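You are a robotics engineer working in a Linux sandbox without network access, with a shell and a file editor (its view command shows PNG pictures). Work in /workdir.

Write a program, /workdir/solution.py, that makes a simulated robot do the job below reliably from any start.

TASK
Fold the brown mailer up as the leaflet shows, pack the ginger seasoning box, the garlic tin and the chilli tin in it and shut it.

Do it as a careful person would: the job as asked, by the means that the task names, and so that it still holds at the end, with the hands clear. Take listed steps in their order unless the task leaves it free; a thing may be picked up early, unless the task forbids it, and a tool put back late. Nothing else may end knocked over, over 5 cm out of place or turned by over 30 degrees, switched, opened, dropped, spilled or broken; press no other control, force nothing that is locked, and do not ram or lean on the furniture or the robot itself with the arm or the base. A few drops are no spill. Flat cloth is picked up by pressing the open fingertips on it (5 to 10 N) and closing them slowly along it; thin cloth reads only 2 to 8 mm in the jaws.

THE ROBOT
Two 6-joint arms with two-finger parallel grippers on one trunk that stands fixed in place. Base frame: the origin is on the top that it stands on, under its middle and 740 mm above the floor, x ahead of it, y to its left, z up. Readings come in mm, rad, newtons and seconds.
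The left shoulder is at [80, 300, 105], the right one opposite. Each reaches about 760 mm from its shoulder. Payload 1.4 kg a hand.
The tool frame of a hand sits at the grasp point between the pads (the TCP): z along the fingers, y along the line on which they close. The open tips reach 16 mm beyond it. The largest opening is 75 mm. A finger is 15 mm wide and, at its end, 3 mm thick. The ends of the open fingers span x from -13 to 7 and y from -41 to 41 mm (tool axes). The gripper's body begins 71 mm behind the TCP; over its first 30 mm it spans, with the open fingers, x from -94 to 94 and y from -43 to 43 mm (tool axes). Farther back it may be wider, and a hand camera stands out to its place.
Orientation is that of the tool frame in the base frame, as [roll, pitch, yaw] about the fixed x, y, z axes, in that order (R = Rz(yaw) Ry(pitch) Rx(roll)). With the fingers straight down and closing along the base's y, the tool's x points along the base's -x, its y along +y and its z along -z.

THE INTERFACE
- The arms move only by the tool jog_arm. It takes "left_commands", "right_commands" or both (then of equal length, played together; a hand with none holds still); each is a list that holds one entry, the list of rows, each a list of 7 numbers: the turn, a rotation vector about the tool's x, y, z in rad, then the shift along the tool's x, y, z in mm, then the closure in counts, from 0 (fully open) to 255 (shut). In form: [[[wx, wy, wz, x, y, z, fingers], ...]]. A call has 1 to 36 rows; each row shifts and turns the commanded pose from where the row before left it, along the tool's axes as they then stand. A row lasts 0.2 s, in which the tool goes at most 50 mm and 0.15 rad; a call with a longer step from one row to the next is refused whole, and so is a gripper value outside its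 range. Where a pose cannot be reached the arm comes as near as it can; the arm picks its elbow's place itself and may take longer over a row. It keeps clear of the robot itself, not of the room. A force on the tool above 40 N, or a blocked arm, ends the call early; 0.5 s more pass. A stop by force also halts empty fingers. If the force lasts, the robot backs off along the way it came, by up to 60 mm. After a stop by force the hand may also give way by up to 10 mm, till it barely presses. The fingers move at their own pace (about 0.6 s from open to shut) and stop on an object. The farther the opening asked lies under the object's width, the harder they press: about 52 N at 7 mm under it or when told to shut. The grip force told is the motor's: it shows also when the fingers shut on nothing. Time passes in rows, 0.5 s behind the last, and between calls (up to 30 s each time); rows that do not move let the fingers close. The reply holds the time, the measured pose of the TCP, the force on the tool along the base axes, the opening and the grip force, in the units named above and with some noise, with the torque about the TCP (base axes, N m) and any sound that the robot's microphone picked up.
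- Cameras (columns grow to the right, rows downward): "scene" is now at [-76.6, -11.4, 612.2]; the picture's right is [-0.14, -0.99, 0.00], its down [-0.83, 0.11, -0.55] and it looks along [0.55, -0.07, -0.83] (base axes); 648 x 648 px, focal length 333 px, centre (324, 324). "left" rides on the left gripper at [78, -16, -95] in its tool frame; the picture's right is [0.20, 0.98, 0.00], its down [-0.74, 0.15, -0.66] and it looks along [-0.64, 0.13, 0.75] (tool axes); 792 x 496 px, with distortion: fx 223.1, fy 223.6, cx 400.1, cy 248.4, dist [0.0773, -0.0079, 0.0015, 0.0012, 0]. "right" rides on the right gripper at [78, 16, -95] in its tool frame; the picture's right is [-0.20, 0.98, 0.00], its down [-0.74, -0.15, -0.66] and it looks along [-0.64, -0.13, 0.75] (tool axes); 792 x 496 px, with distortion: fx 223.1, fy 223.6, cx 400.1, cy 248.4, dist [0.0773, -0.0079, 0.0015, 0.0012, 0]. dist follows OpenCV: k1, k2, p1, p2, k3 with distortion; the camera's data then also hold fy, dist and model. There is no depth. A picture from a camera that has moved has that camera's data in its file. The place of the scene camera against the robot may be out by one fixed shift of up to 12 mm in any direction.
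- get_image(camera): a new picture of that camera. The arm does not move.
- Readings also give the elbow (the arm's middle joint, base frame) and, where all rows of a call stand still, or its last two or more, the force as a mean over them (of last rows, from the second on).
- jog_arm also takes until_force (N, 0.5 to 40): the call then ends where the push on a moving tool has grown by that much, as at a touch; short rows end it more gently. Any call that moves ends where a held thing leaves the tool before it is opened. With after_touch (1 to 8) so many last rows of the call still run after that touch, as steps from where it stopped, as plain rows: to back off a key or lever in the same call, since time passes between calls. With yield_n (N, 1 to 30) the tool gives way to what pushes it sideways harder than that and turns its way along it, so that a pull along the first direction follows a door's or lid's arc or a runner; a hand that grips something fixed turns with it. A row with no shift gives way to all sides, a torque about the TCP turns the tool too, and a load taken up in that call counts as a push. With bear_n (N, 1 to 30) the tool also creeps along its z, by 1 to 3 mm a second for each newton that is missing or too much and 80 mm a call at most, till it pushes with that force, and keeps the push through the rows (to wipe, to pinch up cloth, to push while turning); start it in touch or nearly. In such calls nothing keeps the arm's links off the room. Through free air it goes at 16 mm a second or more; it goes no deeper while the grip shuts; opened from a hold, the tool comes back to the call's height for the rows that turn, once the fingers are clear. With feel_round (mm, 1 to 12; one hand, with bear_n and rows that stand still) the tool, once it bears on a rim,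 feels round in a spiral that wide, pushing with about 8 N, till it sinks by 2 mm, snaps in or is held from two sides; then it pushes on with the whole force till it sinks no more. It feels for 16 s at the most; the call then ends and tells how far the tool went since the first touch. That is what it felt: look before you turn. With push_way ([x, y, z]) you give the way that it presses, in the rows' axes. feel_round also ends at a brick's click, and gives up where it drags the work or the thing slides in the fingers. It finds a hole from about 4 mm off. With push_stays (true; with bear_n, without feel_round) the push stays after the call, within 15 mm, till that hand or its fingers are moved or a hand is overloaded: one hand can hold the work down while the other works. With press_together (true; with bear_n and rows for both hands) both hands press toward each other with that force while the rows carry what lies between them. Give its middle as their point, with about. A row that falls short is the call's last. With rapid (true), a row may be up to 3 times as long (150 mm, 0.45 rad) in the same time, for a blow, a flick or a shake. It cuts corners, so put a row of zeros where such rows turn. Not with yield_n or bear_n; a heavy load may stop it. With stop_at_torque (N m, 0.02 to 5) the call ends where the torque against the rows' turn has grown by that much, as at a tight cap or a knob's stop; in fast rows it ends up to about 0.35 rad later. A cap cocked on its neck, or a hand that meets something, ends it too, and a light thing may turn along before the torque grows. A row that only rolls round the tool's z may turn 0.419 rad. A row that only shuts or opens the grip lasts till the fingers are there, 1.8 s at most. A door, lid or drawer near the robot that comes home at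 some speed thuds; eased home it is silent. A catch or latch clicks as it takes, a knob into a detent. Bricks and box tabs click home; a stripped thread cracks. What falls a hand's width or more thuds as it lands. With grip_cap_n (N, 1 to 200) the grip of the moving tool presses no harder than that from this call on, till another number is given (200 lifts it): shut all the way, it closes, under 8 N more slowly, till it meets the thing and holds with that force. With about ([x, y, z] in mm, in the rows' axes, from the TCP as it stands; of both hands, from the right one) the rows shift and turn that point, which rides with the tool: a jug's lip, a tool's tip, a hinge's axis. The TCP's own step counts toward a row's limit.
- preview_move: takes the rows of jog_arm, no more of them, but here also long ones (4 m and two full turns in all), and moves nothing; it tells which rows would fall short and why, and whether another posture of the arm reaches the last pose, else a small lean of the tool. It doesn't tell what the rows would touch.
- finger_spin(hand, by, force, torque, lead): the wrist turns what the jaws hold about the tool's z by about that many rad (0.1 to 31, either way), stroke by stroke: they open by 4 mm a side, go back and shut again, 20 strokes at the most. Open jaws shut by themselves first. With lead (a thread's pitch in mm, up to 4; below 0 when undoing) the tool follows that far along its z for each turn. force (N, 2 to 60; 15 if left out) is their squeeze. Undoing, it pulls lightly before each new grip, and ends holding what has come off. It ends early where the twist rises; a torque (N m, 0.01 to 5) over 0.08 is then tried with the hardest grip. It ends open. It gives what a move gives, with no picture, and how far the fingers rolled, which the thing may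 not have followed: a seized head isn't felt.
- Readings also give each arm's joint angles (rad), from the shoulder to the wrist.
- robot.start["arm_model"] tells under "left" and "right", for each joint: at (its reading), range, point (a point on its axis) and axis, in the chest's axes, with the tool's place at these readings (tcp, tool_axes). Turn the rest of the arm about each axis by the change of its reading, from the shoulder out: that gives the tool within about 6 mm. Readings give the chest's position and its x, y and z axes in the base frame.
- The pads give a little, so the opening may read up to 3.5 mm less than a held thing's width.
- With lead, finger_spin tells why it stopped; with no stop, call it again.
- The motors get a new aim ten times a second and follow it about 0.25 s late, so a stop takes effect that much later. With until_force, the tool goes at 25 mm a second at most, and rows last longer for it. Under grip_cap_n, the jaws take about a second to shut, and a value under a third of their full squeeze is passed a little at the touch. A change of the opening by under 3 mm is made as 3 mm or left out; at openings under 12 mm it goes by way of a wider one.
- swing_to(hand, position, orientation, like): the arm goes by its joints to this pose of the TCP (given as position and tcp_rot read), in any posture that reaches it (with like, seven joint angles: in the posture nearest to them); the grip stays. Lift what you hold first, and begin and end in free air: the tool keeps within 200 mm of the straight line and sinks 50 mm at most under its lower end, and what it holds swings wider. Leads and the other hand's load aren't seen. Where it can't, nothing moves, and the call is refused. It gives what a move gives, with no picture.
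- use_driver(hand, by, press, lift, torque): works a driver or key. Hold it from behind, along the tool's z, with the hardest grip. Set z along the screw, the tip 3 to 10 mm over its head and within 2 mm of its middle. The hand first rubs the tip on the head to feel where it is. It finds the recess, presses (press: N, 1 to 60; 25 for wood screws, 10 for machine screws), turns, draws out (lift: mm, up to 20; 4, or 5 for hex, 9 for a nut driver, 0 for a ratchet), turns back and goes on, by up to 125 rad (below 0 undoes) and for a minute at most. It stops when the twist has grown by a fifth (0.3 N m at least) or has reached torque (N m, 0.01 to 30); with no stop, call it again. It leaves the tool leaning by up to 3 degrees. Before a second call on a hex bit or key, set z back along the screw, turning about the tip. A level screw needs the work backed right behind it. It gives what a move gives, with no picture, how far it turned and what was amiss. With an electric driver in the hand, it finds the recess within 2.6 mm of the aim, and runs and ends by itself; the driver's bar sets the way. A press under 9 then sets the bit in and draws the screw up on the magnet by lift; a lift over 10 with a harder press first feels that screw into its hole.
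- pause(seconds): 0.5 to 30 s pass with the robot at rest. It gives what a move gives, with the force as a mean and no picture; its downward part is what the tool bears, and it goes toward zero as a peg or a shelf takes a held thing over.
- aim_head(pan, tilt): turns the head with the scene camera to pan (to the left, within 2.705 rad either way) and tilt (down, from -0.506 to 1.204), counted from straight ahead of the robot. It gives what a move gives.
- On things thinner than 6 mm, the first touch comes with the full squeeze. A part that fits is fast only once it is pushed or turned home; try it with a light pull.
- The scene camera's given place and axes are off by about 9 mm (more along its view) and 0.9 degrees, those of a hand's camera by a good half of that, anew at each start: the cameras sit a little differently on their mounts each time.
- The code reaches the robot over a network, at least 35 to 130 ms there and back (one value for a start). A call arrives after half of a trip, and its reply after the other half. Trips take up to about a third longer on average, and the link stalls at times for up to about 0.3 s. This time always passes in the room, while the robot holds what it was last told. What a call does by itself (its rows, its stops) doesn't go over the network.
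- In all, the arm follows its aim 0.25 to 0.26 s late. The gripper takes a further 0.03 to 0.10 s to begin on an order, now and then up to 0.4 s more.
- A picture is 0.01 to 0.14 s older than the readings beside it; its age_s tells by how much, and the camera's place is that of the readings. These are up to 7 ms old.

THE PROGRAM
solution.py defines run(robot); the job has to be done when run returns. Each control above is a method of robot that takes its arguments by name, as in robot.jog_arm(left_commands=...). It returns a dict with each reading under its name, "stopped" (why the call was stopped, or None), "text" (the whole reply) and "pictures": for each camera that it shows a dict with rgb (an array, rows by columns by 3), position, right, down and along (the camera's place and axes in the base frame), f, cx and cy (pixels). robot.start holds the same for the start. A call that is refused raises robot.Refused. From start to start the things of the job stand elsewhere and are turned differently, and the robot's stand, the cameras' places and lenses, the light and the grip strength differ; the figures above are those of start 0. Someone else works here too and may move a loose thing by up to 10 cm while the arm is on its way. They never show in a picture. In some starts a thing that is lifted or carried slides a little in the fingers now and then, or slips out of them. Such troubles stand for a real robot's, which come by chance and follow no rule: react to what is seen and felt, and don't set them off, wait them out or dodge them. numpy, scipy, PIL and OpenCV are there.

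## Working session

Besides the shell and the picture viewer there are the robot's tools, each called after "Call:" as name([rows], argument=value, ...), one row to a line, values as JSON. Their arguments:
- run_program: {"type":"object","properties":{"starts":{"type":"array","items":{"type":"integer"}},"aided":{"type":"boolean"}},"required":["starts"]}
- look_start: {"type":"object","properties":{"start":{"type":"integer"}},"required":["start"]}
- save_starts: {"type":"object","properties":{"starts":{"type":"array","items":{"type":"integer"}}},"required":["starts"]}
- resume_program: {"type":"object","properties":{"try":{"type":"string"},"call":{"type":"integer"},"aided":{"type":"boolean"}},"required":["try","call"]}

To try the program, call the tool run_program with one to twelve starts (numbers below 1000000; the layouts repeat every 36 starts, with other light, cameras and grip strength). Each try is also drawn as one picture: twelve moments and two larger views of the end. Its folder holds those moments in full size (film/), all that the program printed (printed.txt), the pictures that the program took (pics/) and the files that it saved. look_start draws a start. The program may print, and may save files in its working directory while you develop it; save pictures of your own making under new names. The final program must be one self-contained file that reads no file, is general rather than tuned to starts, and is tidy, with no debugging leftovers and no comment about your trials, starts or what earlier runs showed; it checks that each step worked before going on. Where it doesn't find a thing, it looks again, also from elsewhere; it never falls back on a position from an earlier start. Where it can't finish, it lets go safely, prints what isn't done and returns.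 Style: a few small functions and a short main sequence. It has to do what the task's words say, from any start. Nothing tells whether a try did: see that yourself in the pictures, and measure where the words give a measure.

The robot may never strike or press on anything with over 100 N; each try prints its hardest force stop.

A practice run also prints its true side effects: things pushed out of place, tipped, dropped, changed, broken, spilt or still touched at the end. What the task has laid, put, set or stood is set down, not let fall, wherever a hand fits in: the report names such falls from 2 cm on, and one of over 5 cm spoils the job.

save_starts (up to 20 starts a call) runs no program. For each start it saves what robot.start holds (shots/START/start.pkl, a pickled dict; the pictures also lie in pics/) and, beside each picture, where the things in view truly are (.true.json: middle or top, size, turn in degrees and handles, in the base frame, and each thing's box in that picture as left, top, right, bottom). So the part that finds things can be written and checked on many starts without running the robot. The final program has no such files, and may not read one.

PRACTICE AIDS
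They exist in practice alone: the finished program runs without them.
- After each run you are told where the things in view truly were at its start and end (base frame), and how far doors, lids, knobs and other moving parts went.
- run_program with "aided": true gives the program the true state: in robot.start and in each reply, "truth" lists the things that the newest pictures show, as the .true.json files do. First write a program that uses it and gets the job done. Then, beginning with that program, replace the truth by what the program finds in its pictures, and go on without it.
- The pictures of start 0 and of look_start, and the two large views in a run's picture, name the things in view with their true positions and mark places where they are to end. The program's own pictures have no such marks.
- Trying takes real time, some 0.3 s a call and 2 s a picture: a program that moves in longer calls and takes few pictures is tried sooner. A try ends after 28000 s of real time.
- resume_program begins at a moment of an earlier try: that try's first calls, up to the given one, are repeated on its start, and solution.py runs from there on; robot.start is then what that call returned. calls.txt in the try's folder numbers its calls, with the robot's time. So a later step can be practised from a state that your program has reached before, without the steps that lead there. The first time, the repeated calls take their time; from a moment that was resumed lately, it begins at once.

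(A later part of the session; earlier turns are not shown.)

```bash
cd /workdir && sed -n 290,545p src/f_skills.py; cat src/g_main.py src/z_dev.py
```

```text
    return rig.clicks > heard


# ---------------------------------------------------------------- shutting

def fold_tuck(rig, box, hand):
    """The jaws take the tuck flap by its corner and turn it about its crease."""
    arm, s, out = rig.arms[hand], -SIDE[hand], outward(box, hand)

    def path(slant, back):
        def at(tuck, opening, lid=box['lid']):
            state = box.bent({'lid': lid, 'tuck': tuck})
            down = state.way(1, 0, 0, 'tuck')
            R = frame(-out + down * np.tan(np.radians(slant)), down)
            return tip_at(state.at(-256, s * 58, CARD / 2, 'tuck'), R, opening)

        start, lid = box['tuck'], box['lid']
        return ([backed(at(start, 50), 70), at(start, 50), at(start, SHUT)]
                + [at(a, SHUT, np.interp(a, (0, 125), (lid, back))) for a in np.linspace(start, 125, 8)[1:]]
                + [at(a, SHUT, np.interp(a, (70, 125), (lid, back))) for a in (100, 75)]
                + [at(72, 40), backed(at(72, 40), 70)])

    goals = rig.choose(hand, [path(slant, back) for slant in (30, 20, 40, 10) for back in (box['lid'], -22)])
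    rig.swing({hand: goals[0]}, 150)
    rig.move({hand: goals[:3]}, 20, hold=3)
    rig.move({hand: goals[3:10]}, 22, hold=SET)
    rig.leave(hand, goals[10:], 22)


def fold_wing(rig, box, hand, squeeze=13):
    """One finger leads a wing round its crease; then the jaws press it toward the lid."""
    s, out = -SIDE[hand], outward(box, hand)
    inward, down = box.way(0, 0, 1, 'lid'), box.way(1, 0, 0, 'lid')

    def path(tilt):
        R = frame(-out + down * np.tan(np.radians(tilt)), down)

        def at(n, e, opening):
            return tip_at(box.at(-171, s * (87.4 + e), n, 'lid'), R, opening, np.sign(R[:, 1] @ inward))

        give = 10 * (box['wing' + SIGN[hand]] < 45)  # the lid leans forward before a flat wing turns
        return [at(-28, 90, SHUT), at(-28, 40, SHUT), at(0, 40, SHUT), at(19 + give, 37, 30), at(33 + give, 25, 50),
                at(40 + give, 5, 60), at(37 + give / 2, -18, 54), at(28, -34, 34), at(squeeze, -38, squeeze),
                at(44, -30, 48), at(64, 0, 68), at(64, 70, 68)]

    goals = rig.choose(hand, map(path, (25, 32, 40)))
    rig.swing({hand: goals[0]}, 130)
    rig.move({hand: goals[1:9]}, 12, hold=SET)
    rig.leave(hand, goals[9:], 18)


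def on_lid(box, angle, u, v, clear=0):
    """A point over the outside of the lid when that leans forward by an angle from upright."""
    return box.bent({'lid': angle + 90 - box['back']}).at(u, v, -clear, 'lid')


def lower_lid(rig, box, hand):
    """A fingertip bears straight down on the tuck flap, which folds the lid and takes the wings into the box."""
    out, start = outward(box, hand), box['back'] + box['lid'] - 90

    def path(swivel):
        R = lean(-out, swivel, out)

        def at(angle, clear=0):
            tuck = box['tuck'] + np.interp(angle - start, (0, 15), (0, 10))
            state = box.bent({'lid': angle + 90 - box['back'], 'tuck': tuck})
            return tip_at(state.at(-262, 0, -clear, 'tuck') + corner(R) / 2, R, SHUT)

        return [backed(at(start), 20, Z), *map(at, np.linspace(start, 73, 9)), at(55), at(38), backed(at(36), 50, Z)]

    goals = rig.choose(hand, map(path, (20, 30, 40)))
    rig.swing({hand: goals[0]}, 215)
    rig.move({hand: goals[1:10]}, 10, hold=SET)
    rig.leave(hand, goals[10:], 15)


def brace(rig, box, hand):
    """Stands the fingertips behind the back wall, so that the box cannot slide away."""
    def path(swivel):
        out = outward(box, hand, swivel)
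        goal = tip_at(box.at(-62, 0, 35), lean(-out, 45, out), SHUT)
        away = backed(goal, 35, box.way(-1, 0, 0))
        return [backed(away, 30), away, goal]

    goals = rig.choose(hand, map(path, (-30, -22, -15)))
    rig.swing({hand: goals[0]})
    rig.move({hand: goals[1:]}, 15, hold=1)
    return goals[1::-1]


def tuck_in(rig, box, hand):
    """A fingertip turns the tuck flap inward and draws it down behind the front wall."""
    arm, out = rig.arms[hand], outward(box, hand)
    start = min(box['back'] + box['lid'] - 90, 48)

    def path(swivel):
        R = frame(box.way(-0.1, 0, -1) - out * np.tan(np.radians(swivel)), out)

        def at(angle, tuck, clear=0, push=0):
            state = box.bent({'lid': angle + 90 - box['back'], 'tuck': tuck})
            point = state.at(-268, 0, -clear, 'tuck')
            goal = tip_at(point + corner(R) / 2, R, OPEN, np.sign(R[:, 1] @ box.way(1, 0, 0)))
            return arm.pressing(goal, push * state.way(0, 0, 1, 'tuck'), point)

        first = at(box['back'] + box['lid'] - 90, box['tuck'], 8)
        turning = [at(start, tuck, push=(tuck - 50) / 25) for tuck in np.linspace(box['tuck'], 120, 5)]
        return [backed(first, 40, Z), first, *turning, at(56, 120, push=3), at(65, 114, push=3),
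                at(66, 100), at(64, 90, 8), backed(at(64, 90, 8), 70, Z)]

    goals = rig.choose(hand, map(path, (20, 30, 10)))
    rig.swing({hand: goals[0]}, 180)
    rig.reach(hand, goals[1:2], 1.5)
    rig.move({hand: goals[2:9]}, 8, hold=1)
    rig.leave(hand, goals[9:], 12)


def press_lid(rig, box, hand):
    """A fingertip presses the lid home."""
    arm, out = rig.arms[hand], outward(box, hand)
    R, start = lean(-out, 20, out), box['back'] + box['lid'] - 90

    def at(angle, clear=0, press=0):
        point = on_lid(box, angle, -212, 0, clear)
        return arm.pressing(tip_at(point + corner(R), R, SHUT), -press * Z, point)

    rig.swing({hand: at(start, 40)}, 150)
    rig.move({hand: [at(a, press=2) for a in np.linspace(start, 88, 4)] + [at(93, press=8)]}, 8, hold=2 * SET)
    rig.leave(hand, [at(85), at(85, 60)], 12)


# ---------------------------------------------------------------- packing

LOOKOUTS = np.array([(240, 500, 0), (130, 590, 0), (270, 300, 0), (250, 80, 0), (300, 620, 0), (270, -150, 0)], float)


def homeward(point):
    """Headings for the left hand's camera side at a point, from the easiest on."""
    return np.degrees(np.arctan2(*(base_of('left') - point)[1::-1])) + vec(0, 40, -40, 80, -80, 110, -110)


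def look_down(rig, point):
    """A picture that the left hand's camera takes from well above a point."""
    spots = (point + X * ahead for ahead in (0, 50, 100))
    goals = ([backed(tip_at(spot, lean(-heading(side), tilt, heading(side)), OPEN), 180)]
             for spot in spots for tilt in (0, 15, 30) for side in homeward(spot))
    rig.swing({'left': rig.choose('left', goals)[0]}, 120)
    return rig.view('left')


def seek(rig, name, last=None):
    """Looks for one of the goods: where it was last seen, then all over the table."""
    for point in ([] if last is None else [last]) + [None, *LOOKOUTS]:
        found = find_goods(rig.view('scene') if point is None else look_down(rig, point), name)
        if found:
            return found
    raise Failed(f'the {name} is not to be seen')


def seek_board(rig, *places):
    """Looks for the board where it is likely to lie, then all over the table."""
    for near in (*places, places[0] + (40, -50, 0), *LOOKOUTS):
        found = find_board(look_down(rig, near), near)
        if found:
            return found
    raise Failed('the board is not to be seen')


def drag_board(rig, board, place):
    """The open fingertips press on the board on either side of its middle and draw it to a place."""
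    arm, (middle, length) = rig.arms['left'], board

    def path(side):
        R = frame(-Z, heading(length + side))

        def at(point, up=0, press=0):
            return arm.pressing(tip_at(point + up * Z, R, OPEN), -press * Z, point)

        return ([at(middle, 70), at(middle, 5)] + [at(point, press=17) for point in way] + [at(place, 70)])

    near, far = sorted((middle, place), key=lambda point: point[1])
    round_base = near + (np.clip(min(255, far[0]) - near[0], 0, None), min(15, far[1] - near[1]), 0)
    way = [middle, round_base, (round_base + place) / 2, place]
    goals = rig.choose('left', map(path, (0, 180, 90, -90, 45, -45, 135, -135)))
    rig.swing({'left': goals[0]})
    rig.reach('left', goals[1:2], 2, 15)
    rig.move({'left': goals[2:3]}, 5)
    rig.move({'left': goals[3:-1]}, 12, hold=1)
    for _ in range(2):
        rig.move({'left': [backed(arm.goal, 1, (place - tips(arm)) * (1, 1, 0))]}, 8, hold=1)
    eased = tip_at(tips(arm) * (1, 1, 0) + BOARD_TOP * Z, goals[0][1], OPEN)
    rig.leave('left', [eased, backed(eased, 70, Z)], 12)


def push_right(rig, box, by):
    """The left hand's open fingertips push the shut box to the right."""
    out = outward(box, 'left')
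    touch = tip_at(box.at(0, -102, 30), lean(-out, 20, out), OPEN)
    end = backed(touch, by, -Y)
    rig.swing({'left': backed(touch, 25, out + 2 * Z)})
    rig.move({'left': [backed(touch, 12, out), touch, end, backed(end, 12, out), backed(end, 25, out + 2 * Z)]}, 15)
    box.state[1] -= by


def grasp_at(point, camera, tilt, opening):
    """The goal that has the fingertips low on the sides of a thing that stands on a point."""
    R = lean(-heading(camera), tilt, heading(camera))
    return tip_at(point + 5 * Z + corner(R) + 4 * heading(camera), R, opening)


def pick(rig, name, found, board):
    """The left hand looks at one of the goods from close by, and lifts it. Tells whether it holds it."""
    arm, goods = rig.arms['left'], GOODS[name]

    def path(point, length):
        sides = homeward(point)
        if goods.length > goods.width:
            sides = sorted((length, length + 180), key=lambda side: -np.cos(np.radians(side - sides[0])))
        goals = (grasp_at(point, side, goods.lean, OPEN) for side in sides)
        return rig.choose('left', ([backed(goal, 70, Z), backed(goal, 22, Z), goal] for goal in goals))

    rig.swing({'left': path(*found)[0]})
    found = find_goods(rig.view('left'), name, floor_at(found[0], board))
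    if not found:
        return False
    goals = path(*found)
    rig.swing({'left': goals[0]})
    rig.reach('left', goals[1:2], 1.5)
    rig.reach('left', goals[2:], 2, 12)
    rig.play({'left': [(arm.aim, SHUT)]}, hold=5, grip_cap_n=25)
    if abs(arm.gap - goods.width) > 6:
        rig.play({'left': [(arm.aim, OPEN)]}, hold=3, grip_cap_n=200)
    rig.move({'left': [backed(arm.goal, 28, Z)]}, 12)
    return abs(arm.gap - goods.width) < 6


def floor_at(point, board):
    """The height of what a thing stands on."""
    middle, length = board
    return BOARD_TOP * (abs((point - middle) @ turn(Z, length))[:2] < BOARD_CORNERS[-1, :2]).all()


def put(rig, box, name):
    """The left hand sets what it holds down in its place in the box. Tells whether it held it to the end."""
    arm, goods = rig.arms['left'], GOODS[name]
    goal = grasp_at(box.at(0, goods.place, CARD), box.state[2] + goods.side, goods.lean, SHUT)
    beside = backed(goal, 175 + goods.place, outward(box, 'left'))
    rig.swing({'left': backed(beside, 35, Z)}, 50)
    rig.move({'left': [backed(beside, 78, Z), backed(goal, 78, Z)]}, 25)
    rig.reach('left', [backed(goal, 55, Z)], 2, 15)
    if arm.gap > goods.width - 6:
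        rig.move({'left': [goal]}, 10, hold=1)
    held = abs(arm.gap - goods.width) < 6
    rig.move({'left': [(*arm.goal[:2], goods.width + 7)]}, hold=2, grip_cap_n=200)
    rig.move({'left': [backed(goal[:2] + (arm.opening,), 85, Z)]}, 15)
    return held


# ---------------------------------------------------------------- the job

def work(rig, box, hand, skill, crease, likely, least, *others):
    """Lets a hand work on a crease until a look shows it folded far enough."""
    for _ in range(3):
        start = box[crease]
        skill(rig, box, hand)
        stand_by(rig, box, hand)
        look(rig, box, {crease: (min(start, 0) - 10, likely, likely + 25), **dict(others)}, hand)
        if box[crease] >= least:
            return
    raise Failed(f'the {crease} will not fold')


def get_ready(rig):
    """Finds the blank and learns the robot's errors on it."""
    rig.park(*HANDS)
    for aim in ((300, 0), (250, 200), (250, -200), (200, 0)):
        rig.aim_head(aim)
        box = rig.box = find_blank(rig.view('scene'))
        if box:
            rig.aim_head((300, 0))
            try:
                calibrate(rig, box, HANDS if box.state[1] < -40 else ['left'])
                return box
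            except Failed as why:
                print('Looking again:', why)
                rig.sightings = []
    raise Failed('the blank is not found')


def right_end(board):
    return (board[0] + BOARD_CORNERS @ turn(Z, board[1]).T)[:, 1].min()


def shift_board(rig, site, place):
    for _ in range(4):
        drag_board(rig, site.board, place)
        site.board = seek_board(rig, tips(rig.arms['left']) * (1, 1, 0), site.board[0])
        if np.linalg.norm(site.board[0] - place) < 16:
            return
    raise Failed('the board will not slide')


def make_room(rig, box, site):
    """Settles on a place for folding, with the lid over the table's edge, and draws the board out of the way."""
    edge = find_table_edge(rig.view('scene'))
    site.board = site.home = seek_board(rig, seek(rig, 'garlic')[0])
    if right_end(site.board) < 180:
        shift_board(rig, site, vec(min(315, edge - 52), site.board[0][1] + 188 - right_end(site.board), BOARD_TOP))
    y = np.clip(right_end(site.board) - 260, -80, -15)
    site.overhang, site.place = vec(max(edge - 100, 242), y, 180), vec(min(278, edge - 68), y, 180)
    rig.park('left')


def lay_out(rig, box, site):
    """Raises the front wall, and takes the blank by it to the place for folding."""
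    hand = 'left' if box.state[1] > -40 else 'right'
    for _ in range(9):
        if box['front'] > 43:
            break
        lever(rig, hand, box, 'front', sorted((-45, 45), key=lambda v: box.at(56, v, 0)[0]), (45, 35))
        look(rig, box, {'front': (0, box['front'] + 18, 80)}, hand)
    else:
        raise Failed('the front wall will not rise')
    for _ in range(6):
        off = box.state[:3] - site.overhang
        if np.hypot(*off[:2]) < 14 and abs((off[2] + 180) % 360 - 180) < 4:
            break
        carry(rig, hand, box, site.overhang + (-5, 0, 0))
        look(rig, box, {'front': (30, box['front'], 80)}, hand)
    else:
        raise Failed('the blank does not get to the place for folding')
    box.state[2] %= 360
    rig.park(*HANDS)
    calibrate(rig, box, HANDS, 5)


def raise_walls(rig, box, site):
    """Raises the back wall and folds the four ears in."""
    for hand in HANDS:
        inner = 'inner' + SIGN[hand]
        work(rig, box, hand, lambda *_: lever(rig, hand, box, inner, (0, -15), (45, 35, 25)), inner, 20, 10)
    ears = [('back ear' + sign, (-45, -28, 5)) for sign in '+-']
    work(rig, box, 'left', lambda *_: fold_back(rig, box), 'back', 92, 78, ('lid', (-20, -6, 10)), *ears)
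    for hand in ('right', 'left'):
        grip_front(rig, OTHER[hand], box, 78, site.place)
        look(rig, box, {})
        work(rig, box, hand, fold_front_ear, 'front ear' + SIGN[hand], 89, 65)
        work(rig, box, hand, fold_back_ear, 'back ear' + SIGN[hand], 84, 62, ('back', (60, 77, 100)))
        if hand == 'right':
            let_front_go(rig, 'left', box, 64)


def let_front_go(rig, hand, box, likely):
    release_front(rig, hand, box)
    stand_by(rig, box, hand)
    look(rig, box, {'front': (likely - 20, likely, likely + 15)})


def roll_sides(rig, box, site):
    """Rolls both side walls over the ears, till their tabs click. The right hand holds the front wall already."""
    for hand in HANDS:
        if hand == 'right':
            grip_front(rig, 'left', box, 89, (site.place[0], 0, 180))
        if box['back'] < 85:
            work(rig, box, hand, raise_back, 'back', 91, 84)
        tilt_front(rig, OTHER[hand], box, 89)
        look(rig, box, {})
        clicked, sign = roll_side(rig, box, hand), SIGN[hand]
        stand_by(rig, box, hand)
        box.state = box.bent({'top' + sign: 88, 'inner' + sign: 92, 'front ear' + sign: 90, 'back ear' + sign: 90}).state
        look(rig, box, {'outer' + sign: (0, 90, 100)}, hand)
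        if not clicked or box['outer' + sign] < 80:
            raise Failed(f'the {hand} side wall does not stay')
        let_front_go(rig, OTHER[hand], box, 88)


def pack(rig, box, site):
    for name in GOODS:
        last = site.board[0]
        for _ in range(4):
            found = seek(rig, name, last)
            last = found[0]
            if pick(rig, name, found, site.board) and put(rig, box, name):
                break
            rig.move({'left': [(*backed(rig.arms['left'].goal, 40, Z)[:2], OPEN)]}, grip_cap_n=200)
        else:
            raise Failed(f'the {name} cannot be packed')
        stand_by(rig, box, 'left')
        look(rig, box, {})


def fold_flaps(rig, box, site):
    """Folds the lid's tuck flap and wings."""
    for hand in HANDS:
        grip_front(rig, OTHER[hand], box, 89, (site.place[0], -10 * SIDE[hand], 180))
        look(rig, box, {})
        if hand == 'left':
            work(rig, box, hand, fold_tuck, 'tuck', 71, 55)
        work(rig, box, hand, fold_wing, 'wing' + SIGN[hand], 96, 84)
        let_front_go(rig, OTHER[hand], box, 89)


def shut(rig, box, site):
    """Shuts the lid with the wings and the tuck flap inside."""
    work(rig, box, 'left', lower_lid, 'lid', 42, 30, ('tuck', (40, 60, 85)))
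    retreat = brace(rig, box, 'right')
    look(rig, box, {})
    work(rig, box, 'left', tuck_in, 'lid', 65, 55, ('tuck', (60, 104, 120)))
    rig.move({'right': retreat})
    stand_by(rig, box, 'right')
    work(rig, box, 'left', press_lid, 'lid', 88, 82)


def tidy(rig, box, site):
    """Draws the board back to where it lay."""
    if site.board is not site.home:
        in_the_way = box.cloud()[:, 1].max() - right_end(site.home)
        if in_the_way > 0:
            push_right(rig, box, in_the_way)
        site.board = seek_board(rig, site.board[0])
        shift_board(rig, site, site.home[0] + 18 * unit(site.board[0] - site.home[0]))
        stand_by(rig, box, 'left')


def run(robot):
    rig, site = Rig(robot), SimpleNamespace()
    try:
        box = get_ready(rig)
        for step in (make_room, lay_out, raise_walls, roll_sides, pack, fold_flaps, shut, tidy):
            step(rig, box, site)
        print('The mailer is folded, packed and shut.')
    except (Failed, robot.Refused) as why:
        print('Not done:', why)

def I(v): return '('+','.join(str(int(round(x))) for x in v)+')'
```

```bash
cd /workdir && cat spy.py solution.py; cat sim/replica.py
```

```text
"""Development harness: logs every call, keeps pictures with their arm states, checkpoints."""
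import os, sys, pickle, time, traceback, copy
import lib
from lib import *
np.set_printoptions(precision=1,suppress=True,linewidth=220)
import re
_m=re.search(r'start(\d+)',os.getcwd()); START=int(_m.group(1)) if _m else -1
def I(v): return '('+','.join(str(int(round(x))) for x in v)+')'
TN={'front wall':'front','back wall':'back','lid':'lid','tuck flap':'tuck'}
for s,n in(('right','+'),('left','-')):
    TN.update({s+' front ear':'front ear'+n,s+' back ear':'back ear'+n,s+' outer wall':'outer'+n,s+' wall top':'top'+n,s+' inner wall':'inner'+n,s+' lid wing':'wing'+n,s+' wing':'wing'+n})
SH={n:(''.join(w[0] for w in n.rstrip('+-').split()) if 'ear' in n else n.rstrip('+-')[:2])+(n[-1] if n[-1] in '+-' else '') for n in NAMES}
class Spy:
    def __init__(s,robot):
        s.robot=robot; s.start=robot.start; s.Refused=robot.Refused; s.n=0; s.truth={}; s.fresh=set(); s.raw=open('raw.pkl','ab'); s.rig=None; s.clock=0; s.f=open('log.txt','a'); s.note(s.start); s.t0=time.time()
    def note(s,r):
        if r.get('truth') is not None:
            s.fresh={TN.get(t['name'].replace('brown mailer ','')) for t in r['truth']}
            for t in r['truth']: s.truth[t['name'].replace('brown mailer ','')]=t
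        s.clock=r.get('clock',s.clock)
    def __getattr__(s,name):
        def call(**k):
            r=getattr(s.robot,name)(**k); s.n+=1; s.note(r)
            pickle.dump((s.n,name,k,{a:b for a,b in r.items() if a!='pictures'},{h:(a.told,a.aim) for h,a in s.rig.arms.items()} if s.rig else None),s.raw); s.raw.flush()
            extra=[l[:150] for l in r['text'].split('\n') if l and not l.startswith(('clock','left_','right_','chest','head pan')) and 'joints allow' not in l and 'stops so far' not in l and 'as much as was asked' not in l and 'picture' not in l.lower()[:40] and not l.startswith('stopped in')]
            if extra and name!='get_image' and not r['text'].startswith('every') and 'joint 6' not in r['text']: s.log('   TEXT',extra)
            return r
        return call
    def log(s,*a): print(*a,file=s.f,flush=True)
    def true_state(s):
        b=s.truth.get('brown mailer'); st=np.zeros(19)
        if b: st[:3]=*b['centre'][:2],b['yaw']-90
        for n,t in s.truth.items():
            if n in TN and 'now' in t: st[2+NAMES.index(TN[n])]=t['now']
        return st
    def ang(s):
        b=s.truth.get('brown mailer')
        if not b: return ''
        return f"T{I(b['centre'])}{(b['yaw']-90)%360:.0f}"+(f" t{b['tilt']}" if b['tilt'] else '')+' '+show(s.true_state(),s.fresh)
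def show(st,fresh=NAMES): return ' '.join(f"{SH[n]}{'=' if n in fresh else '?'}{a:.0f}" for n,a in zip(NAMES[1:],st[3:]) if abs(a)>1.4)
class DRig(Rig):
    tag=''; loud=True
    def play(s,plans,**k):
        goal={h:s.arms[h].pose(p[-1][0])[0] for h,p in plans.items()}
        r=Rig.play(s,plans,**k)
        if s.loud or r:
            o=f"#{s.robot.n} {s.tag}"
            for h in plans:
                a=s.arms[h]; p,R=a.pose(); o+=f" {h[0].upper()}{I(p+R[:,2]*TIP)} e{I(p-goal[h])} F{I(a.force)} g{a.gap:.0f}"
            s.robot.log(o,'STOP '+r[:60] if r else '','|',s.robot.ang())
        return r
    def view(s,camera):
        v=Rig.view(s,camera); os.makedirs('v',exist_ok=True)
        w=copy.copy(v); w.light=w.brown=None; w.rgb=cv2.imencode('.png',v.rgb)[1]; w.hidden=cv2.imencode('.png',v.hidden)[1]
        w.truth=s.robot.true_state(); w.all=dict(s.robot.truth); w.camera=camera; w.tag=s.tag; w.arms=copy.deepcopy(s.arms); w.box=copy.deepcopy(getattr(s,'box',None))
        pickle.dump(w,open(f'v/{s.robot.n:04d}.pkl','wb'))
        return v
    def say(s,*a): s.robot.log(f'#{s.robot.n} t={s.robot.clock:.0f}',*a,'|',s.robot.ang())
    def mark(s,name):
        d={k:v for k,v in s.__dict__.items() if k not in('robot','move')}
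        pickle.dump((d,s.robot.n,s.robot.truth),open(f'mark_{name}.pkl','wb')); s.say('MARK',name)
def load_view(f):
    w=pickle.load(open(f,'rb')); hid=cv2.imdecode(w.hidden,0)
    v=View(dict(rgb=cv2.imdecode(w.rgb,1),f=w.f[0],fy=w.f[1],cx=w.centre[0],cy=w.centre[1],dist=w.lens),w.place,w.axes,w.arms.values())
    for k in('truth','all','camera','tag','arms','box'): setattr(v,k,getattr(w,k))
    return v
def begin(robot,mark=None):
    spy=Spy(robot)
    if mark:
        d,n,truth=pickle.load(open(mark,'rb')); rig=DRig.__new__(DRig); rig.__dict__.update(d); rig.robot=spy; spy.n=n; spy.truth={**truth,**spy.truth}
    else: rig=DRig(spy)
    spy.rig=rig
    return rig
def guarded(f):
    def run(robot):
        try: f(robot)
        except Exception: print(traceback.format_exc()[-700:])
    return run
def draw(view,state,k=1,mask=.0):
    im=(view.rgb*(1-mask*view.hidden[...,None])).astype(np.uint8); im=cv2.resize(im,None,fx=k,fy=k,interpolation=cv2.INTER_CUBIC)
    if state is not None:
        _,_,px,_,oc=outline(view,state)
        for p,o in zip(px,oc): cv2.circle(im,tuple(np.int32(((p+.5)*k-.5)*16).tolist()),14,(0,80,255) if o else (255,0,0),-1,cv2.LINE_AA,4)
    return im
def resume(robot,mark):
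    rig=begin(robot,mark)
    for a in rig.arms.values():
        if not hasattr(a,'trim'): a.trim=np.zeros(6)
        if not hasattr(a,'slack'): a.slack=False
    rig.clicks=0
    if not hasattr(rig,'off'):
        rig.off=rig.box.state[:3]-rig.robot.true_state()[:3]; rig.off[2]=(rig.off[2]+180)%360-180
        if getattr(lib,'DRY',0): rig.off*=0
    if getattr(lib,'DRY',0):
        for h,a in rig.arms.items(): robot.P[h]=[*a.told,a.opening]
    return rig
def sync(rig,box,cam='scene'):
    if cam: rig.view(cam)
    if getattr(lib,'DRY',0): return True
    box.state[:]=rig.robot.true_state(); box.state[:3]+=rig.off; box.state[2]%=360
    return True
def stepwise(rig,pics=()):
    mv=DRig.move; n=[0]
    def move(paths,pace=30,**k):
        (h,gs),=paths.items()
        for x in gs:
            r=mv(rig,{h:[x]},pace,**k); n[0]+=1
            if n[0] in pics: rig.view('scene')
        return r
    rig.move=move

STAGES='make_room lay_out raise_walls roll_sides pack fold_flaps shut tidy'.split()
def instrument(rig):
    """tags every skill and logs what the looks give against the truth"""
    def wrap(name):
        f=getattr(lib,name)
        def g(*a,**k):
            old,loud=rig.tag,rig.loud; rig.tag=name; rig.loud=loud and name not in('calibrate','stand_by','look_down')
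            if name in('fold_back','fold_front_ear') and START%2: lib.SET=110
            try: r=f(*a,**k)
            finally: rig.tag,rig.loud,lib.SET=old,loud,28
            if name=='calibrate': rig.say('CAL',rig.box.state[:3],*[a.error for a in rig.arms.values()],rig.scene_error[0],len(rig.sightings))
            if name in('pick','put','roll_side'): rig.say('RESULT',name,r,things(rig))
            return r
        setattr(lib,name,g)
    for n in 'calibrate lever carry fold_back grip_front tilt_front release_front fold_front_ear fold_back_ear raise_back roll_side fold_tuck fold_wing lower_lid brace tuck_in press_lid pick put drag_board look_down stand_by push_right'.split():
        if hasattr(lib,n): wrap(n)
    m=lib.measure
    def measure(views,box,doubts,shift=25):
        st,share=m(views,box,doubts,shift); T=rig.robot.true_state(); d=st-T; d[2]=(d[2]+180)%360-180
        rig.say(f'LOOK s{shift} {share:.2f} d{I(d[:3])}',' '.join(f'{SH[n]}:{a:.0f}/{t:.0f}' for n,a,t in zip(NAMES[1:],st[3:],T[3:]) if n in doubts or abs(a-t)>6))
        return st,share
    lib.measure=measure
    for n in('find_goods','find_board','find_table_edge'):
        def g(*a,f=getattr(lib,n),n=n):
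            r=f(*a); rig.robot.log(f'#{rig.robot.n} FIND',n,a[1] if n=='find_goods' else '',(I(r[0]),round(r[1])) if isinstance(r,tuple) else r,things(rig)); return r
        setattr(lib,n,g)
def things(rig): return ' '.join(f"{k[:2] if 'board' not in k else 'B'}{I(v['centre'])}{v['yaw']:.0f}"+(f"t{v['tilt']}" if v['tilt'] else '') for k,v in rig.robot.truth.items() if any(w in k for w in('ginger','garlic','chilli','board')))
def job(robot,marks=None,last='tidy'):
    """the whole job, or from a stage's mark on: marks = {start: (try, stage)}"""
    first=marks[START][1] if marks and START in marks else None
    rig=begin(robot,f'/workdir/runs/{marks[START][0]}/mark_{first}.pkl' if first else None); instrument(rig)
    try:
        if not first: rig.site=SimpleNamespace(); rig.tag='ready'; lib.get_ready(rig)
        for name in STAGES[STAGES.index(first or STAGES[0]):STAGES.index(last)+1]:
            rig.tag=name; rig.mark(name); getattr(lib,name)(rig,rig.box,rig.site)
        rig.mark('end'); print('DONE',round(rig.robot.clock))
    except (Failed,robot.Refused) as why: print('FAILED',rig.tag,rig.robot.n,why); rig.say('FAILED',why); rig.mark('failed')
    except Exception: print(traceback.format_exc()[-500:]); rig.say('CRASH',traceback.format_exc())
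import sys; sys.path.insert(0,'/workdir')
from spy import *
@guarded
def closing(robot):
    rig=resume(robot,'/workdir/runs/045_start20/mark_wingright.pkl'); box=rig.box; rig.scene_error=np.zeros(3),np.eye(3); sync(rig,box)
    view=rig.view('scene'); place,axes=view.place,view.axes
    rig.say(fit([view],box.state,np.zeros(19),(9,0.9),(20,10,6,4,3))[1]); rig.scene_error=view.place-place,view.axes@axes.T
    instrument(rig); stepwise(rig,range(1,60))
    try: lib.shut(rig,box,None); rig.mark('shut'); rig.robot.pause(seconds=10); look(rig,box,{},'left','right')
    except Failed as why: rig.say('FAILED',why); rig.mark('failed')
def run(robot):
    closing(robot) if START==20 else job(robot)
"""Local MuJoCo stand-in for the robot and the mailer (development only)."""
import sys,pickle,copy; sys.path.insert(0,'/workdir')
import mujoco, lib
from lib import *
from scipy.spatial import ConvexHull
import selfcol
K=vec(250,330,330,16,15,9); DT=0.002
def f(*a): return ' '.join(f'{x:.6g}' for x in np.ravel(a))
def mm(*a): return f(np.ravel(a)/1000)
def arm_xml(h,err):
    s=-SIDE[h]; j=lambda i,ax,ref=0: f'<joint name="{h}{i}" axis="{f(ax)}" ref="{ref}" armature="{.1 if i<3 else .004}" damping="{K[i]*.05}" frictionloss="{K[i]*FRICTION[i]}"/>'
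    I=lambda m:f'<inertial pos="0 0 0" mass="{m}" diaginertia="{f([m*.002]*3)}"/>'
    G='class="g"'; fing=''
    for sg,n in((1,'a'),(-1,'b')):
        fing+=f'<body name="{h}{n}" gravcomp="1">{I(.05)}<joint name="{h}{n}" type="slide" axis="0 {sg} 0" range="-0.0005 0.0375" damping="40" armature=".2"/><geom name="{h}_tip{n}" class="pad" mesh="tip{n}"/><geom name="{h}_root{n}" class="pad" mesh="root{n}"/></body>'
    cy=16*s
    return f'''<body pos="{mm(base_of(h)+err[:3])}" gravcomp="1">{I(1)}<joint name="{h}sag" type="slide" axis="0 0 1" stiffness="6000" damping="200"/>
<body gravcomp="1">{I(.5)}{j(0,Z*s)}<body pos=".02 0 0" gravcomp="1">{I(.5)}{j(1,Y)}<geom name="{h}_upper" {G} type="capsule" fromto="0 0 0 0 0 .264" size=".04"/>
<body pos="0 0 .264" gravcomp="1">{I(.5)}{j(2,Y,np.pi/2)}<geom name="{h}_fore" {G} type="capsule" fromto="0 0 .03 .245 0 .06" size=".035"/>
<body pos=".245 0 .06" gravcomp="1">{I(.3)}{j(3,Y)}<geom name="{h}_link" {G} type="capsule" fromto="0 0 0 .074 0 0" size=".033"/><geom name="{h}_m5" {G} type="box" pos=".074 0 .06" size=".03 .03 .03"/>
<body pos=".074 0 0" gravcomp="1">{I(.3)}{j(4,-Z*s,np.pi/2)}<body gravcomp="1">{I(.3)}{j(5,X*s)}
<body name="{h}" pos="{mm(rot(Y*np.pi/2)@(-WRIST+err[3:6]))}" quat="{f(Rotation.from_matrix(rot(Y*np.pi/2)@rot(np.radians(err[6:]))).as_quat()[[3,0,1,2]])}" gravcomp="1">{I(.1)}
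<geom name="{h}_body" {G} type="box" pos="{mm(-42,0,-80)}" size="{mm(48,44,13)}"/><geom name="{h}_motor" {G} type="cylinder" pos="{mm(-44,0,-120)}" size=".031 .04"/>
<geom name="{h}_cam" {G} type="box" pos="{mm(80,cy,-98)}" size="{mm(13,13,13)}"/><geom name="{h}_stick" {G} type="capsule" fromto="{mm(-15,cy*.4,-125,78,cy,-100)}" size=".005"/>
{fing}</body></body></body></body></body></body></body></body>'''
def model_xml(P):
    assets=''
    for sg,n in((1,'a'),(-1,'b')):
        ring=lambda z,x0,t:[(x,sg*y,z) for x in(x0,7 if z<10 else 4) for y in(0,t)]
        assets+=f'<mesh name="tip{n}" vertex="{mm(ring(16,-2,3)+ring(-14,-26,3+30*P["slope"]))}"/><mesh name="root{n}" vertex="{mm(ring(-14,-26,3+30*P["slope"])+ring(-58,-80,3+66*P["slope"]))}"/>'
    def panel(n):
        nonlocal assets
        parent,pt,way,o=PANELS[n]; o=o.copy()
        if n.startswith('inner'): o[:,1]=o[:,1].clip(-230,230)
        if 'ear' in n: o[:,0]=np.sign(o[:,0])*abs(o[:,0]).clip(60.1)
        if n=='base': o[:,1]=o[:,1].clip(-97,97); o[:,0]=o[:,0].clip(-55.2,55.2)
        o=o[ConvexHull(o).vertices]; assets+=f'<mesh name="{n}" vertex="{mm([(*p,z) for p in o for z in (0,3)])}"/>'
        kids=''.join(panel(c) for c in NAMES if PANELS[c][0]==n)
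        g=f'<geom name="{n}" class="card" mesh="{n}"/>'
        if not parent: return f'<body name="base"><freejoint name="base"/>{g}{kids}</body>'
        t=np.cross(way,Z)[:2]; on=o[abs((o-pt[:2])@way[:2])<1]@t; k=P['k']*np.ptp(on)/1000*(P['kt'] if n[:3] in('top','inn') else P['ke'] if 'ear' in n else 1)
        return f'<body name="{n}"><joint name="{n}" pos="{mm(pt)}" axis="{f(way[1],-way[0],0)}" stiffness="{k}" damping="{k*.04}" frictionloss="{k*np.radians(8)}" solimpfriction=".9999 .9999 .001" solreffriction=".004 1" armature="2e-5" range="-2.5 3.1"/>{g}{kids}</body>'
    box=panel('base'); arms=''.join(arm_xml(h,P['err'][h]) for h in HANDS)
    act=''.join(f'<position joint="{h}{i}" kp="{K[i]}"/>' for h in HANDS for i in range(6))+''.join(f'<position name="{h}{n}" joint="{h}{n}" kp="15000" forcelimited="true" forcerange="-52 52"/>' for h in HANDS for n in 'ab')
    eq=''.join(f'<joint joint1="{h}a" joint2="{h}b" solref=".004 1" solimp=".99 .999 .001"/>' for h in HANDS)
    return f'''<mujoco><compiler angle="radian"/><option timestep="{DT}" integrator="implicitfast" cone="elliptic" impratio="5" iterations="30" noslip_iterations="2"><flag multiccd="enable"/></option>
<default><geom solref=".004 1" solimp=".98 .995 .001"/><default class="g"><geom contype="1" conaffinity="6" friction="{P['body']}" priority="2"/></default><default class="pad"><geom type="mesh" contype="1" conaffinity="6" friction="{P['pad']} .004" condim="4" priority="2"/></default>
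<default class="card"><geom type="mesh" contype="2" conaffinity="7" density="150" friction="{P['card']}"/></default></default>
<asset>{assets}</asset><worldbody><geom name="table" type="box" contype="4" conaffinity="3" priority="1" friction="{P['table']}" pos="{mm(P['edge']-500,0,-20)}" size=".5 .8 .02"/>{arms}{box}</worldbody><equality>{eq}</equality><actuator>{act}</actuator></mujoco>'''
START=pickle.load(open('/workdir/shots/20/start.pkl','rb'))
class Sim:
    class Refused(Exception): pass
    def __init__(s,seed=0,noise=1.0,**over):
        r=s.rng=np.random.default_rng(seed); u=lambda a,b:(a+b)/2+noise*r.uniform(-1,1)*(b-a)/2
        s.noise=noise; s.P=P=dict(kt=u(1.8,2.8),ke=1,grip=u(.36,.44),k=u(.6,.9),pad=u(.6,1.1),body=.7,card=u(.4,.7),table=u(.35,.75),edge=u(335,450),slope=u(.27,.38),err={h:noise*r.normal(0,[.7,.7,.5,.7,.7,.3,.3,.3,.3]) for h in HANDS}); P.update(over)
        m=s.m=mujoco.MjModel.from_xml_string(model_xml(P)); d=s.d=mujoco.MjData(m)
        s.qa={h:np.array([m.joint(f'{h}{i}').qposadr[0] for i in range(6)]) for h in HANDS}
        s.ha=np.array([m.joint(n).qposadr[0] for n in NAMES[1:]]); s.creep=np.zeros(16); s.hi=np.zeros(16); s.lo=np.zeros(16); s.b0=m.joint('base').qposadr[0]
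        s.cmd={}; s.grip={}; s.cap={}; s.target={}; s.ga={}; s.latched=set(); s.film=[]; s.bumps={}; s.fmax=0; s.n=0; s.tag=''
        s.owner=np.array([0 if m.geom(i).name.startswith('left_') else 1 if m.geom(i).name.startswith('right_') else -1 for i in range(m.ngeom)])
        for i,h in enumerate(HANDS):
            p,R=vec(300,300*SIDE[h],300),lean(X,45,-X); s.cmd[h]=(p,R); q=ik(h,p,R)[0]; d.qpos[s.qa[h]]=q; d.ctrl[6*i:6*i+6]=q; s.target[h]=q
            s.grip[h]=s.ga[h]=75.; s.cap[h]=52*P['grip']
            for n in 'ab': d.joint(h+n).qpos=.0375; d.actuator(h+n).ctrl=.0375
        s.put(230,0,180)
    def put(s,x,y,front,peaks={}):
        a=np.radians(front)/2; s.d.qpos[s.b0:s.b0+7]=x/1e3,y/1e3,0.0002,np.cos(a),0,0,np.sin(a)
        for n,p in peaks.items():
            i=NAMES.index(n)-1; s.hi[i]=p; s.d.qpos[s.ha[i]]=np.radians(min(.51*p-1,83))
        s.plastic(); mujoco.mj_forward(s.m,s.d); s.start=dict(START,**s.reply())
    def angles(s): return np.degrees(s.d.qpos[s.ha])
    def state(s):
        b=s.d.body('base'); R=b.xmat.reshape(3,3); return np.r_[b.xpos[:2]*1e3,np.degrees(np.arctan2(R[1,0],R[0,0]))%360,s.angles()]
    def plastic(s):
        a=s.angles(); s.hi=np.maximum(s.hi,a); s.lo=np.minimum(s.lo,a)
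        s.creep+=(np.minimum(.83*a-39,76.5)-s.creep).clip(0)*.02/2.5
        rest=np.maximum((.51*s.hi-8).clip(0,76.5),s.creep)+(.51*s.lo+8).clip(None,0)*(s.hi<40)
        for sd in '+-':
            i=[NAMES.index(n+sd)-1 for n in('outer','top','inner')]
            if sd not in s.latched and abs(a[i].sum()-270)<4 and a[i[0]]>85:
                s.latched.add(sd)
                for n in('outer','top','inner'): s.m.joint(n+sd).stiffness[:]*=10; s.m.joint(n+sd).damping[:]*=10
            if sd in s.latched: rest[i]=90
        s.m.qpos_spring[s.ha]=np.radians(rest)
    def forces(s):
        F=np.zeros((2,3)); w=np.zeros(6); c=s.d.contact; o=s.owner[c.geom]
        for i in np.flatnonzero(o.max(1)>=0):
            mujoco.mj_contactForce(s.m,s.d,i,w); g=c.frame[i].reshape(3,3).T@w[:3]; k=int(o[i,1]>=0); F[o[i,k]]+=g*(1 if k else -1)
            a,b=s.m.geom(c.geom[i,k]).name,s.m.geom(c.geom[i,1-k]).name
            if w[0]>.3 and '_tip' not in a and '_root' not in a: key=a[0].upper()+a[a.index('_'):]+':'+b; s.bumps[key]=max(s.bumps.get(key,0),w[0])
        return F
    def tick(s):
        d=s.d
        for i,h in enumerate(HANDS):
            d.ctrl[6*i:6*i+6]+=(s.target[h]-d.ctrl[6*i:6*i+6])*.12
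            s.ga[h]+=np.clip(s.grip[h]-s.ga[h],-2.5,2.5)
            for n in 'ab': a=s.m.actuator(h+n); a.forcerange[:]=-s.cap[h],52; d.ctrl[a.id]=(s.ga[h]-(8 if s.ga[h]<.5 else 0))/2000
        mujoco.mj_step(s.m,d,10); s.plastic(); s.n+=1
        if s.n%10==0: s.film.append((s.tag,d.geom_xpos.copy(),d.geom_xmat.copy()))
    def reading(s,h): return fk(h,s.d.qpos[s.qa[h]])[:2]
    def reply(s,stopped=None):
        r=dict(text='',stopped=stopped,clock=s.d.time); F=s.forces()
        for i,h in enumerate(HANDS):
            p,R=s.reading(h); r[h+'_position']=p; r[h+'_tcp_rot']=Rotation.from_matrix(R).as_euler('xyz')
            r[h+'_finger_gap']=max(0,2000*s.d.joint(h+'a').qpos[0]-.7); r[h+'_wrist_force']=F[i]+s.rng.normal(0,1.2*s.noise,3); r[h+'_wrist_torque']=np.zeros(3)
        return r
    def jog_arm(s,until_force=None,grip_cap_n=None,**k):
        rows={h:k[h+'_commands'][0] for h in HANDS if h+'_commands' in k}; stopped=None; F0=s.F=s.forces()
        for h in rows:
            if grip_cap_n: s.cap[h]=min(grip_cap_n,52)*s.P['grip']
        for i in range(len(next(iter(rows.values())))):
            old=dict(s.cmd); n=10
            for h in rows:
                assert np.linalg.norm(rows[h][i][:3])<.15 and np.linalg.norm(rows[h][i][3:6])<50
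                s.grip[h]=75*(1-rows[h][i][6]/255)
                if until_force: n=max(n,int(np.linalg.norm(rows[h][i][3:6])*2))
            for t in range(1,n+1):
                for h in rows:
                    r=np.array(rows[h][i][:6])*t/n; p,R=old[h]; s.cmd[h]=(p+R@r[3:],R@rot(r[:3]))
                    if t%2==0: s.target[h]=ik(h,*s.cmd[h])[0]
                s.tick()
                if t%2==0:
                    F=s.F=.5*s.F+.5*s.forces(); big=np.linalg.norm(F,axis=1).max(); s.fmax=max(s.fmax,big)
                    if big>40: stopped='force'
                    if until_force and max(np.linalg.norm((F-F0)[HANDS.index(h)]) for h in rows)>until_force: stopped='touch'
                    if stopped: break
            if stopped:
                for h in rows: s.cmd[h]=s.reading(h); s.target[h]=ik(h,*s.cmd[h])[0]
                break
        for _ in range(30): s.tick()
        return s.reply(stopped)
    def pause(s,seconds):
        for _ in range(int(seconds*50)): s.tick()
        return s.reply()
    def aim_head(s,**k): return s.reply()
    def preview_move(s,**k): return selfcol.preview(s.cmd,k)
    def shapes(s):
        if not hasattr(s,'_sh'):
            s._sh=[]; m=s.m
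            for i in range(m.ngeom):
                g=m.geom(i); z=g.size; t=g.type[0]; ring=np.array([(np.cos(a),np.sin(a),0) for a in np.arange(10)*np.pi/5])*z[0]
                if t==7: k=g.dataid[0]; v=m.mesh_vert[m.mesh_vertadr[k]:][:m.mesh_vertnum[k]].astype(float)
                elif t==6: v=np.array([(a,b,c) for a in(-1,1) for b in(-1,1) for c in(-1,1)])*z
                else: v=np.r_[ring+Z*z[1],ring-Z*z[1]]
                H=ConvexHull(v); n=g.name
                col=(225,225,225) if n=='table' else (90,110,170) if n.startswith('left_') else (100,160,100) if n.startswith('right_') else (235,150,90) if 'ear' in n else (200,120,160) if 'wing' in n else (230,200,110) if n[:3] in('inn','top','tuc') else (205,165,115)
                s._sh.append((n,v,H.equations,H.simplices,col))
        return s._sh
    def draw(s,frame=-1,az=200,el=30,span=420,size=330,centre=None):
        tag,xp,xm=s.film[frame]; e=vec(np.cos(np.radians(az))*np.cos(np.radians(el)),np.sin(np.radians(az))*np.cos(np.radians(el)),np.sin(np.radians(el)))
        r=unit(np.cross(Z,e)); A=np.array([r,np.cross(r,e),e]); c=vec(*s.state()[:2],55) if centre is None else vec(*centre); k=size/span
        im=np.full((size,size,3),255,np.uint8); zb=np.full((size,size),-1e9); ids=np.full((size,size),-1); yy,xx=np.mgrid[:size,:size]
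        for i,(n,v,eq,tri,col) in enumerate(s.shapes()):
            if n.endswith(('upper','fore')): continue
            R=A@xm[i].reshape(3,3); w=(v@R.T*1e3+A@(xp[i]*1e3-c))*k+(size/2,size/2,0)
            for t,q in zip(tri,eq):
                nn=R@q[:3]
                if nn[2]<1e-3: continue
                mk=np.zeros((size,size),np.uint8); cv2.fillConvexPoly(mk,np.int32(w[t,:2]*16),1,shift=4); mk=mk>0
                z=(w[t[0],2]-((xx[mk]-w[t[0],0])*nn[0]+(yy[mk]-w[t[0],1])*nn[1])/nn[2]).clip(w[t,2].min(),w[t,2].max()); ok=z>zb[mk]; a,b=yy[mk][ok],xx[mk][ok]
                zb[a,b]=z[ok]; im[a,b]=np.array(col)*(.55+.45*abs(nn@unit(vec(.3,-.5,.8)))); ids[a,b]=i
        im[1:,1:][(ids[1:,1:]!=ids[:-1,1:])|(ids[1:,1:]!=ids[1:,:-1])]=40
        cv2.putText(im,f'{frame} {tag}',(3,12),0,.4,(200,0,0),1); return im
    def sheet(s,frames,cols=4,views=({},),out='/workdir/out/a.png'):
        from PIL import Image
        ims=[s.draw(fr,**v) for v in views for fr in frames]
        while len(ims)%cols: ims.append(ims[0]*0+255)
        Image.fromarray(np.vstack([np.hstack(ims[i:i+cols]) for i in range(0,len(ims),cols)])).save(out)
def I(v): return '('+','.join(str(int(round(x))) for x in v)+')'
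SH={n:(''.join(w[0] for w in n.rstrip('+-').split()) if 'ear' in n else n.rstrip('+-')[:2])+(n[-1] if n[-1] in '+-' else '') for n in NAMES}
def show(st): return I(st[:3])+' '+' '.join(f"{SH[n]}={a:.0f}" for n,a in zip(NAMES[1:],st[3:]) if abs(a)>2.5)
class SRig(Rig):
    loud=False
    def __init__(s,sim):
        Rig.__init__(s,sim)
        for a in s.arms.values(): a.set_error(np.r_[np.zeros(8),2.5,np.zeros(6)])
    def play(s,plans,**k):
        r=Rig.play(s,plans,**k); sim=s.robot
        if s.loud or (r and r!='touch' and s.loud is not None):
            o=f'{len(sim.film)-1} {sim.tag}'
            for h in plans: a=s.arms[h]; p,R=a.pose(); o+=f" {h[0].upper()}{I(p+R[:,2]*TIP)} e{I(p-a.goal[0])} F{I(a.force)} g{a.gap:.0f}"
            print(o,r or '','|',show(sim.state()),' '.join(f'{k}{v:.0f}' for k,v in sim.bumps.items())); sim.bumps={}
        return r
    def say(s,*a):
        sim=s.robot
        if s.loud is not None: print(len(sim.film)-1,*a,'|',show(sim.state()),' '.join(f'{k}{v:.0f}' for k,v in sim.bumps.items())); sim.bumps={}
def look(rig,box,*a,**k):
    sim=rig.robot
    if not isinstance(sim,Sim): return True
    rig.box=box; box.state[:]=sim.state()+sim.noise*sim.rng.normal(0,np.r_[1,1,.4,np.ones(16)*1.5]); return True
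lib.look=look
def fresh(seed=0,noise=1.0,pose=(230,0,180),peaks={},**over):
    sim=Sim(seed,noise,**over); sim.put(*pose,peaks); sim.pause(.5); rig=SRig(sim); box=Box(*pose); look(rig,box); return sim,rig,box

class Ideal:
    """no physics: perfect tracking, records joint room and nearness to the mast"""
    def __init__(s):
        s.P={h:[vec(300,300*SIDE[h],300),lean(X,45,-X),75] for h in HANDS}; s.start=dict(START,**s.out()); s.clear(); s.film=[0]; s.tag=''; s.bumps={}
    def clear(s): s.room={h:(9,0) for h in HANDS}; s.mast=999; s.base=999; s.t=0
    def out(s):
        r=dict(text='',stopped=None)
        for h,(p,R,g) in s.P.items(): r.update({h+'_position':p,h+'_tcp_rot':Rotation.from_matrix(R).as_euler('xyz'),h+'_finger_gap':max(g,20),h+'_wrist_force':np.zeros(3)})
        return r
    def jog_arm(s,**k):
        s.t+=.6+.2*max(len(k.get(h+'_commands',[[]])[0]) for h in HANDS)
        for h in HANDS:
            for row in k.get(h+'_commands',[[]])[0]:
                p,R,g=s.P[h]; p=p+R@row[3:6]; R=R@rot(row[:3]); s.P[h]=[p,R,75*(1-row[6]/255)]
                q,room=ik(h,p,R); s.room[h]=min(s.room[h],(room,int(np.minimum(q-Q_LOW,Q_HIGH-q).argmin())+1))
                pts=[p+R@a for a in(Z*16,WRIST,vec(80,0,-95))]; s.mast=min(s.mast,selfcol.body_gap(h,p,R)); s.base=min(s.base,selfcol.hand_gap(s.P['left'][:2],s.P['right'][:2]))
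        return s.out()
    def aim_head(s,**k): return s.out()
    def preview_move(s,**k): return selfcol.preview(s.P,k)
def kin(skill,angles={},poses=((245,-20),(295,0),(345,0),(245,-100),(295,-120),(345,-120))):
    for x,y in poses:
        r=Ideal(); rig=Rig(r)
        for a in rig.arms.values(): a.set_error(np.r_[np.zeros(8),2.5,np.zeros(6)])
        box=rig.box=Box(x,y,180).bent(angles); stand_by(rig,box,*HANDS); r.clear(); e=''
        try: skill(rig,box)
        except Failed as x_: e=str(x_)
        print(e and f'[{x},{y}: {e[4:9]}{e[e.find(chr(91)):] if chr(91) in e else chr(63)}]' or ''.join(f'{h[0]}{r.room[h][0]:.2f}j{r.room[h][1]} ' for h in HANDS if r.room[h][0]<9)+f'B{r.mast:.0f} H{r.base:.0f}',end=' | ')
    print(f't{r.t:.0f}')
def contacts(sim,hand='right'):
    """contacts of a hand: panel, flat place on it, place in the tool frame, force"""
    d,m=sim.d,sim.m; b=d.body(hand); R=b.xmat.reshape(3,3); w=np.zeros(6); o={}
    for i,c in enumerate(d.contact):
        n=[m.geom(g).name for g in c.geom]; k=[x.startswith(hand) for x in n]
        if sum(k)!=1: continue
        mujoco.mj_contactForce(m,d,i,w); j=k.index(False); pb=d.body(m.geom(c.geom[j]).bodyid[0])
        if w[0]>.2: o.setdefault((n[j],n[1-j][-4:]),[]).append((w[0],pb.xmat.reshape(3,3).T@(c.pos-pb.xpos)*1e3,R.T@(c.pos-b.xpos)*1e3))
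    return ' '.join(f"{k[0]}/{k[1]}:{I(max(v,key=lambda a:a[0])[1][:2])}t{I(max(v,key=lambda a:a[0])[2])}N{sum(a[0] for a in v):.0f}" for k,v in o.items())
```

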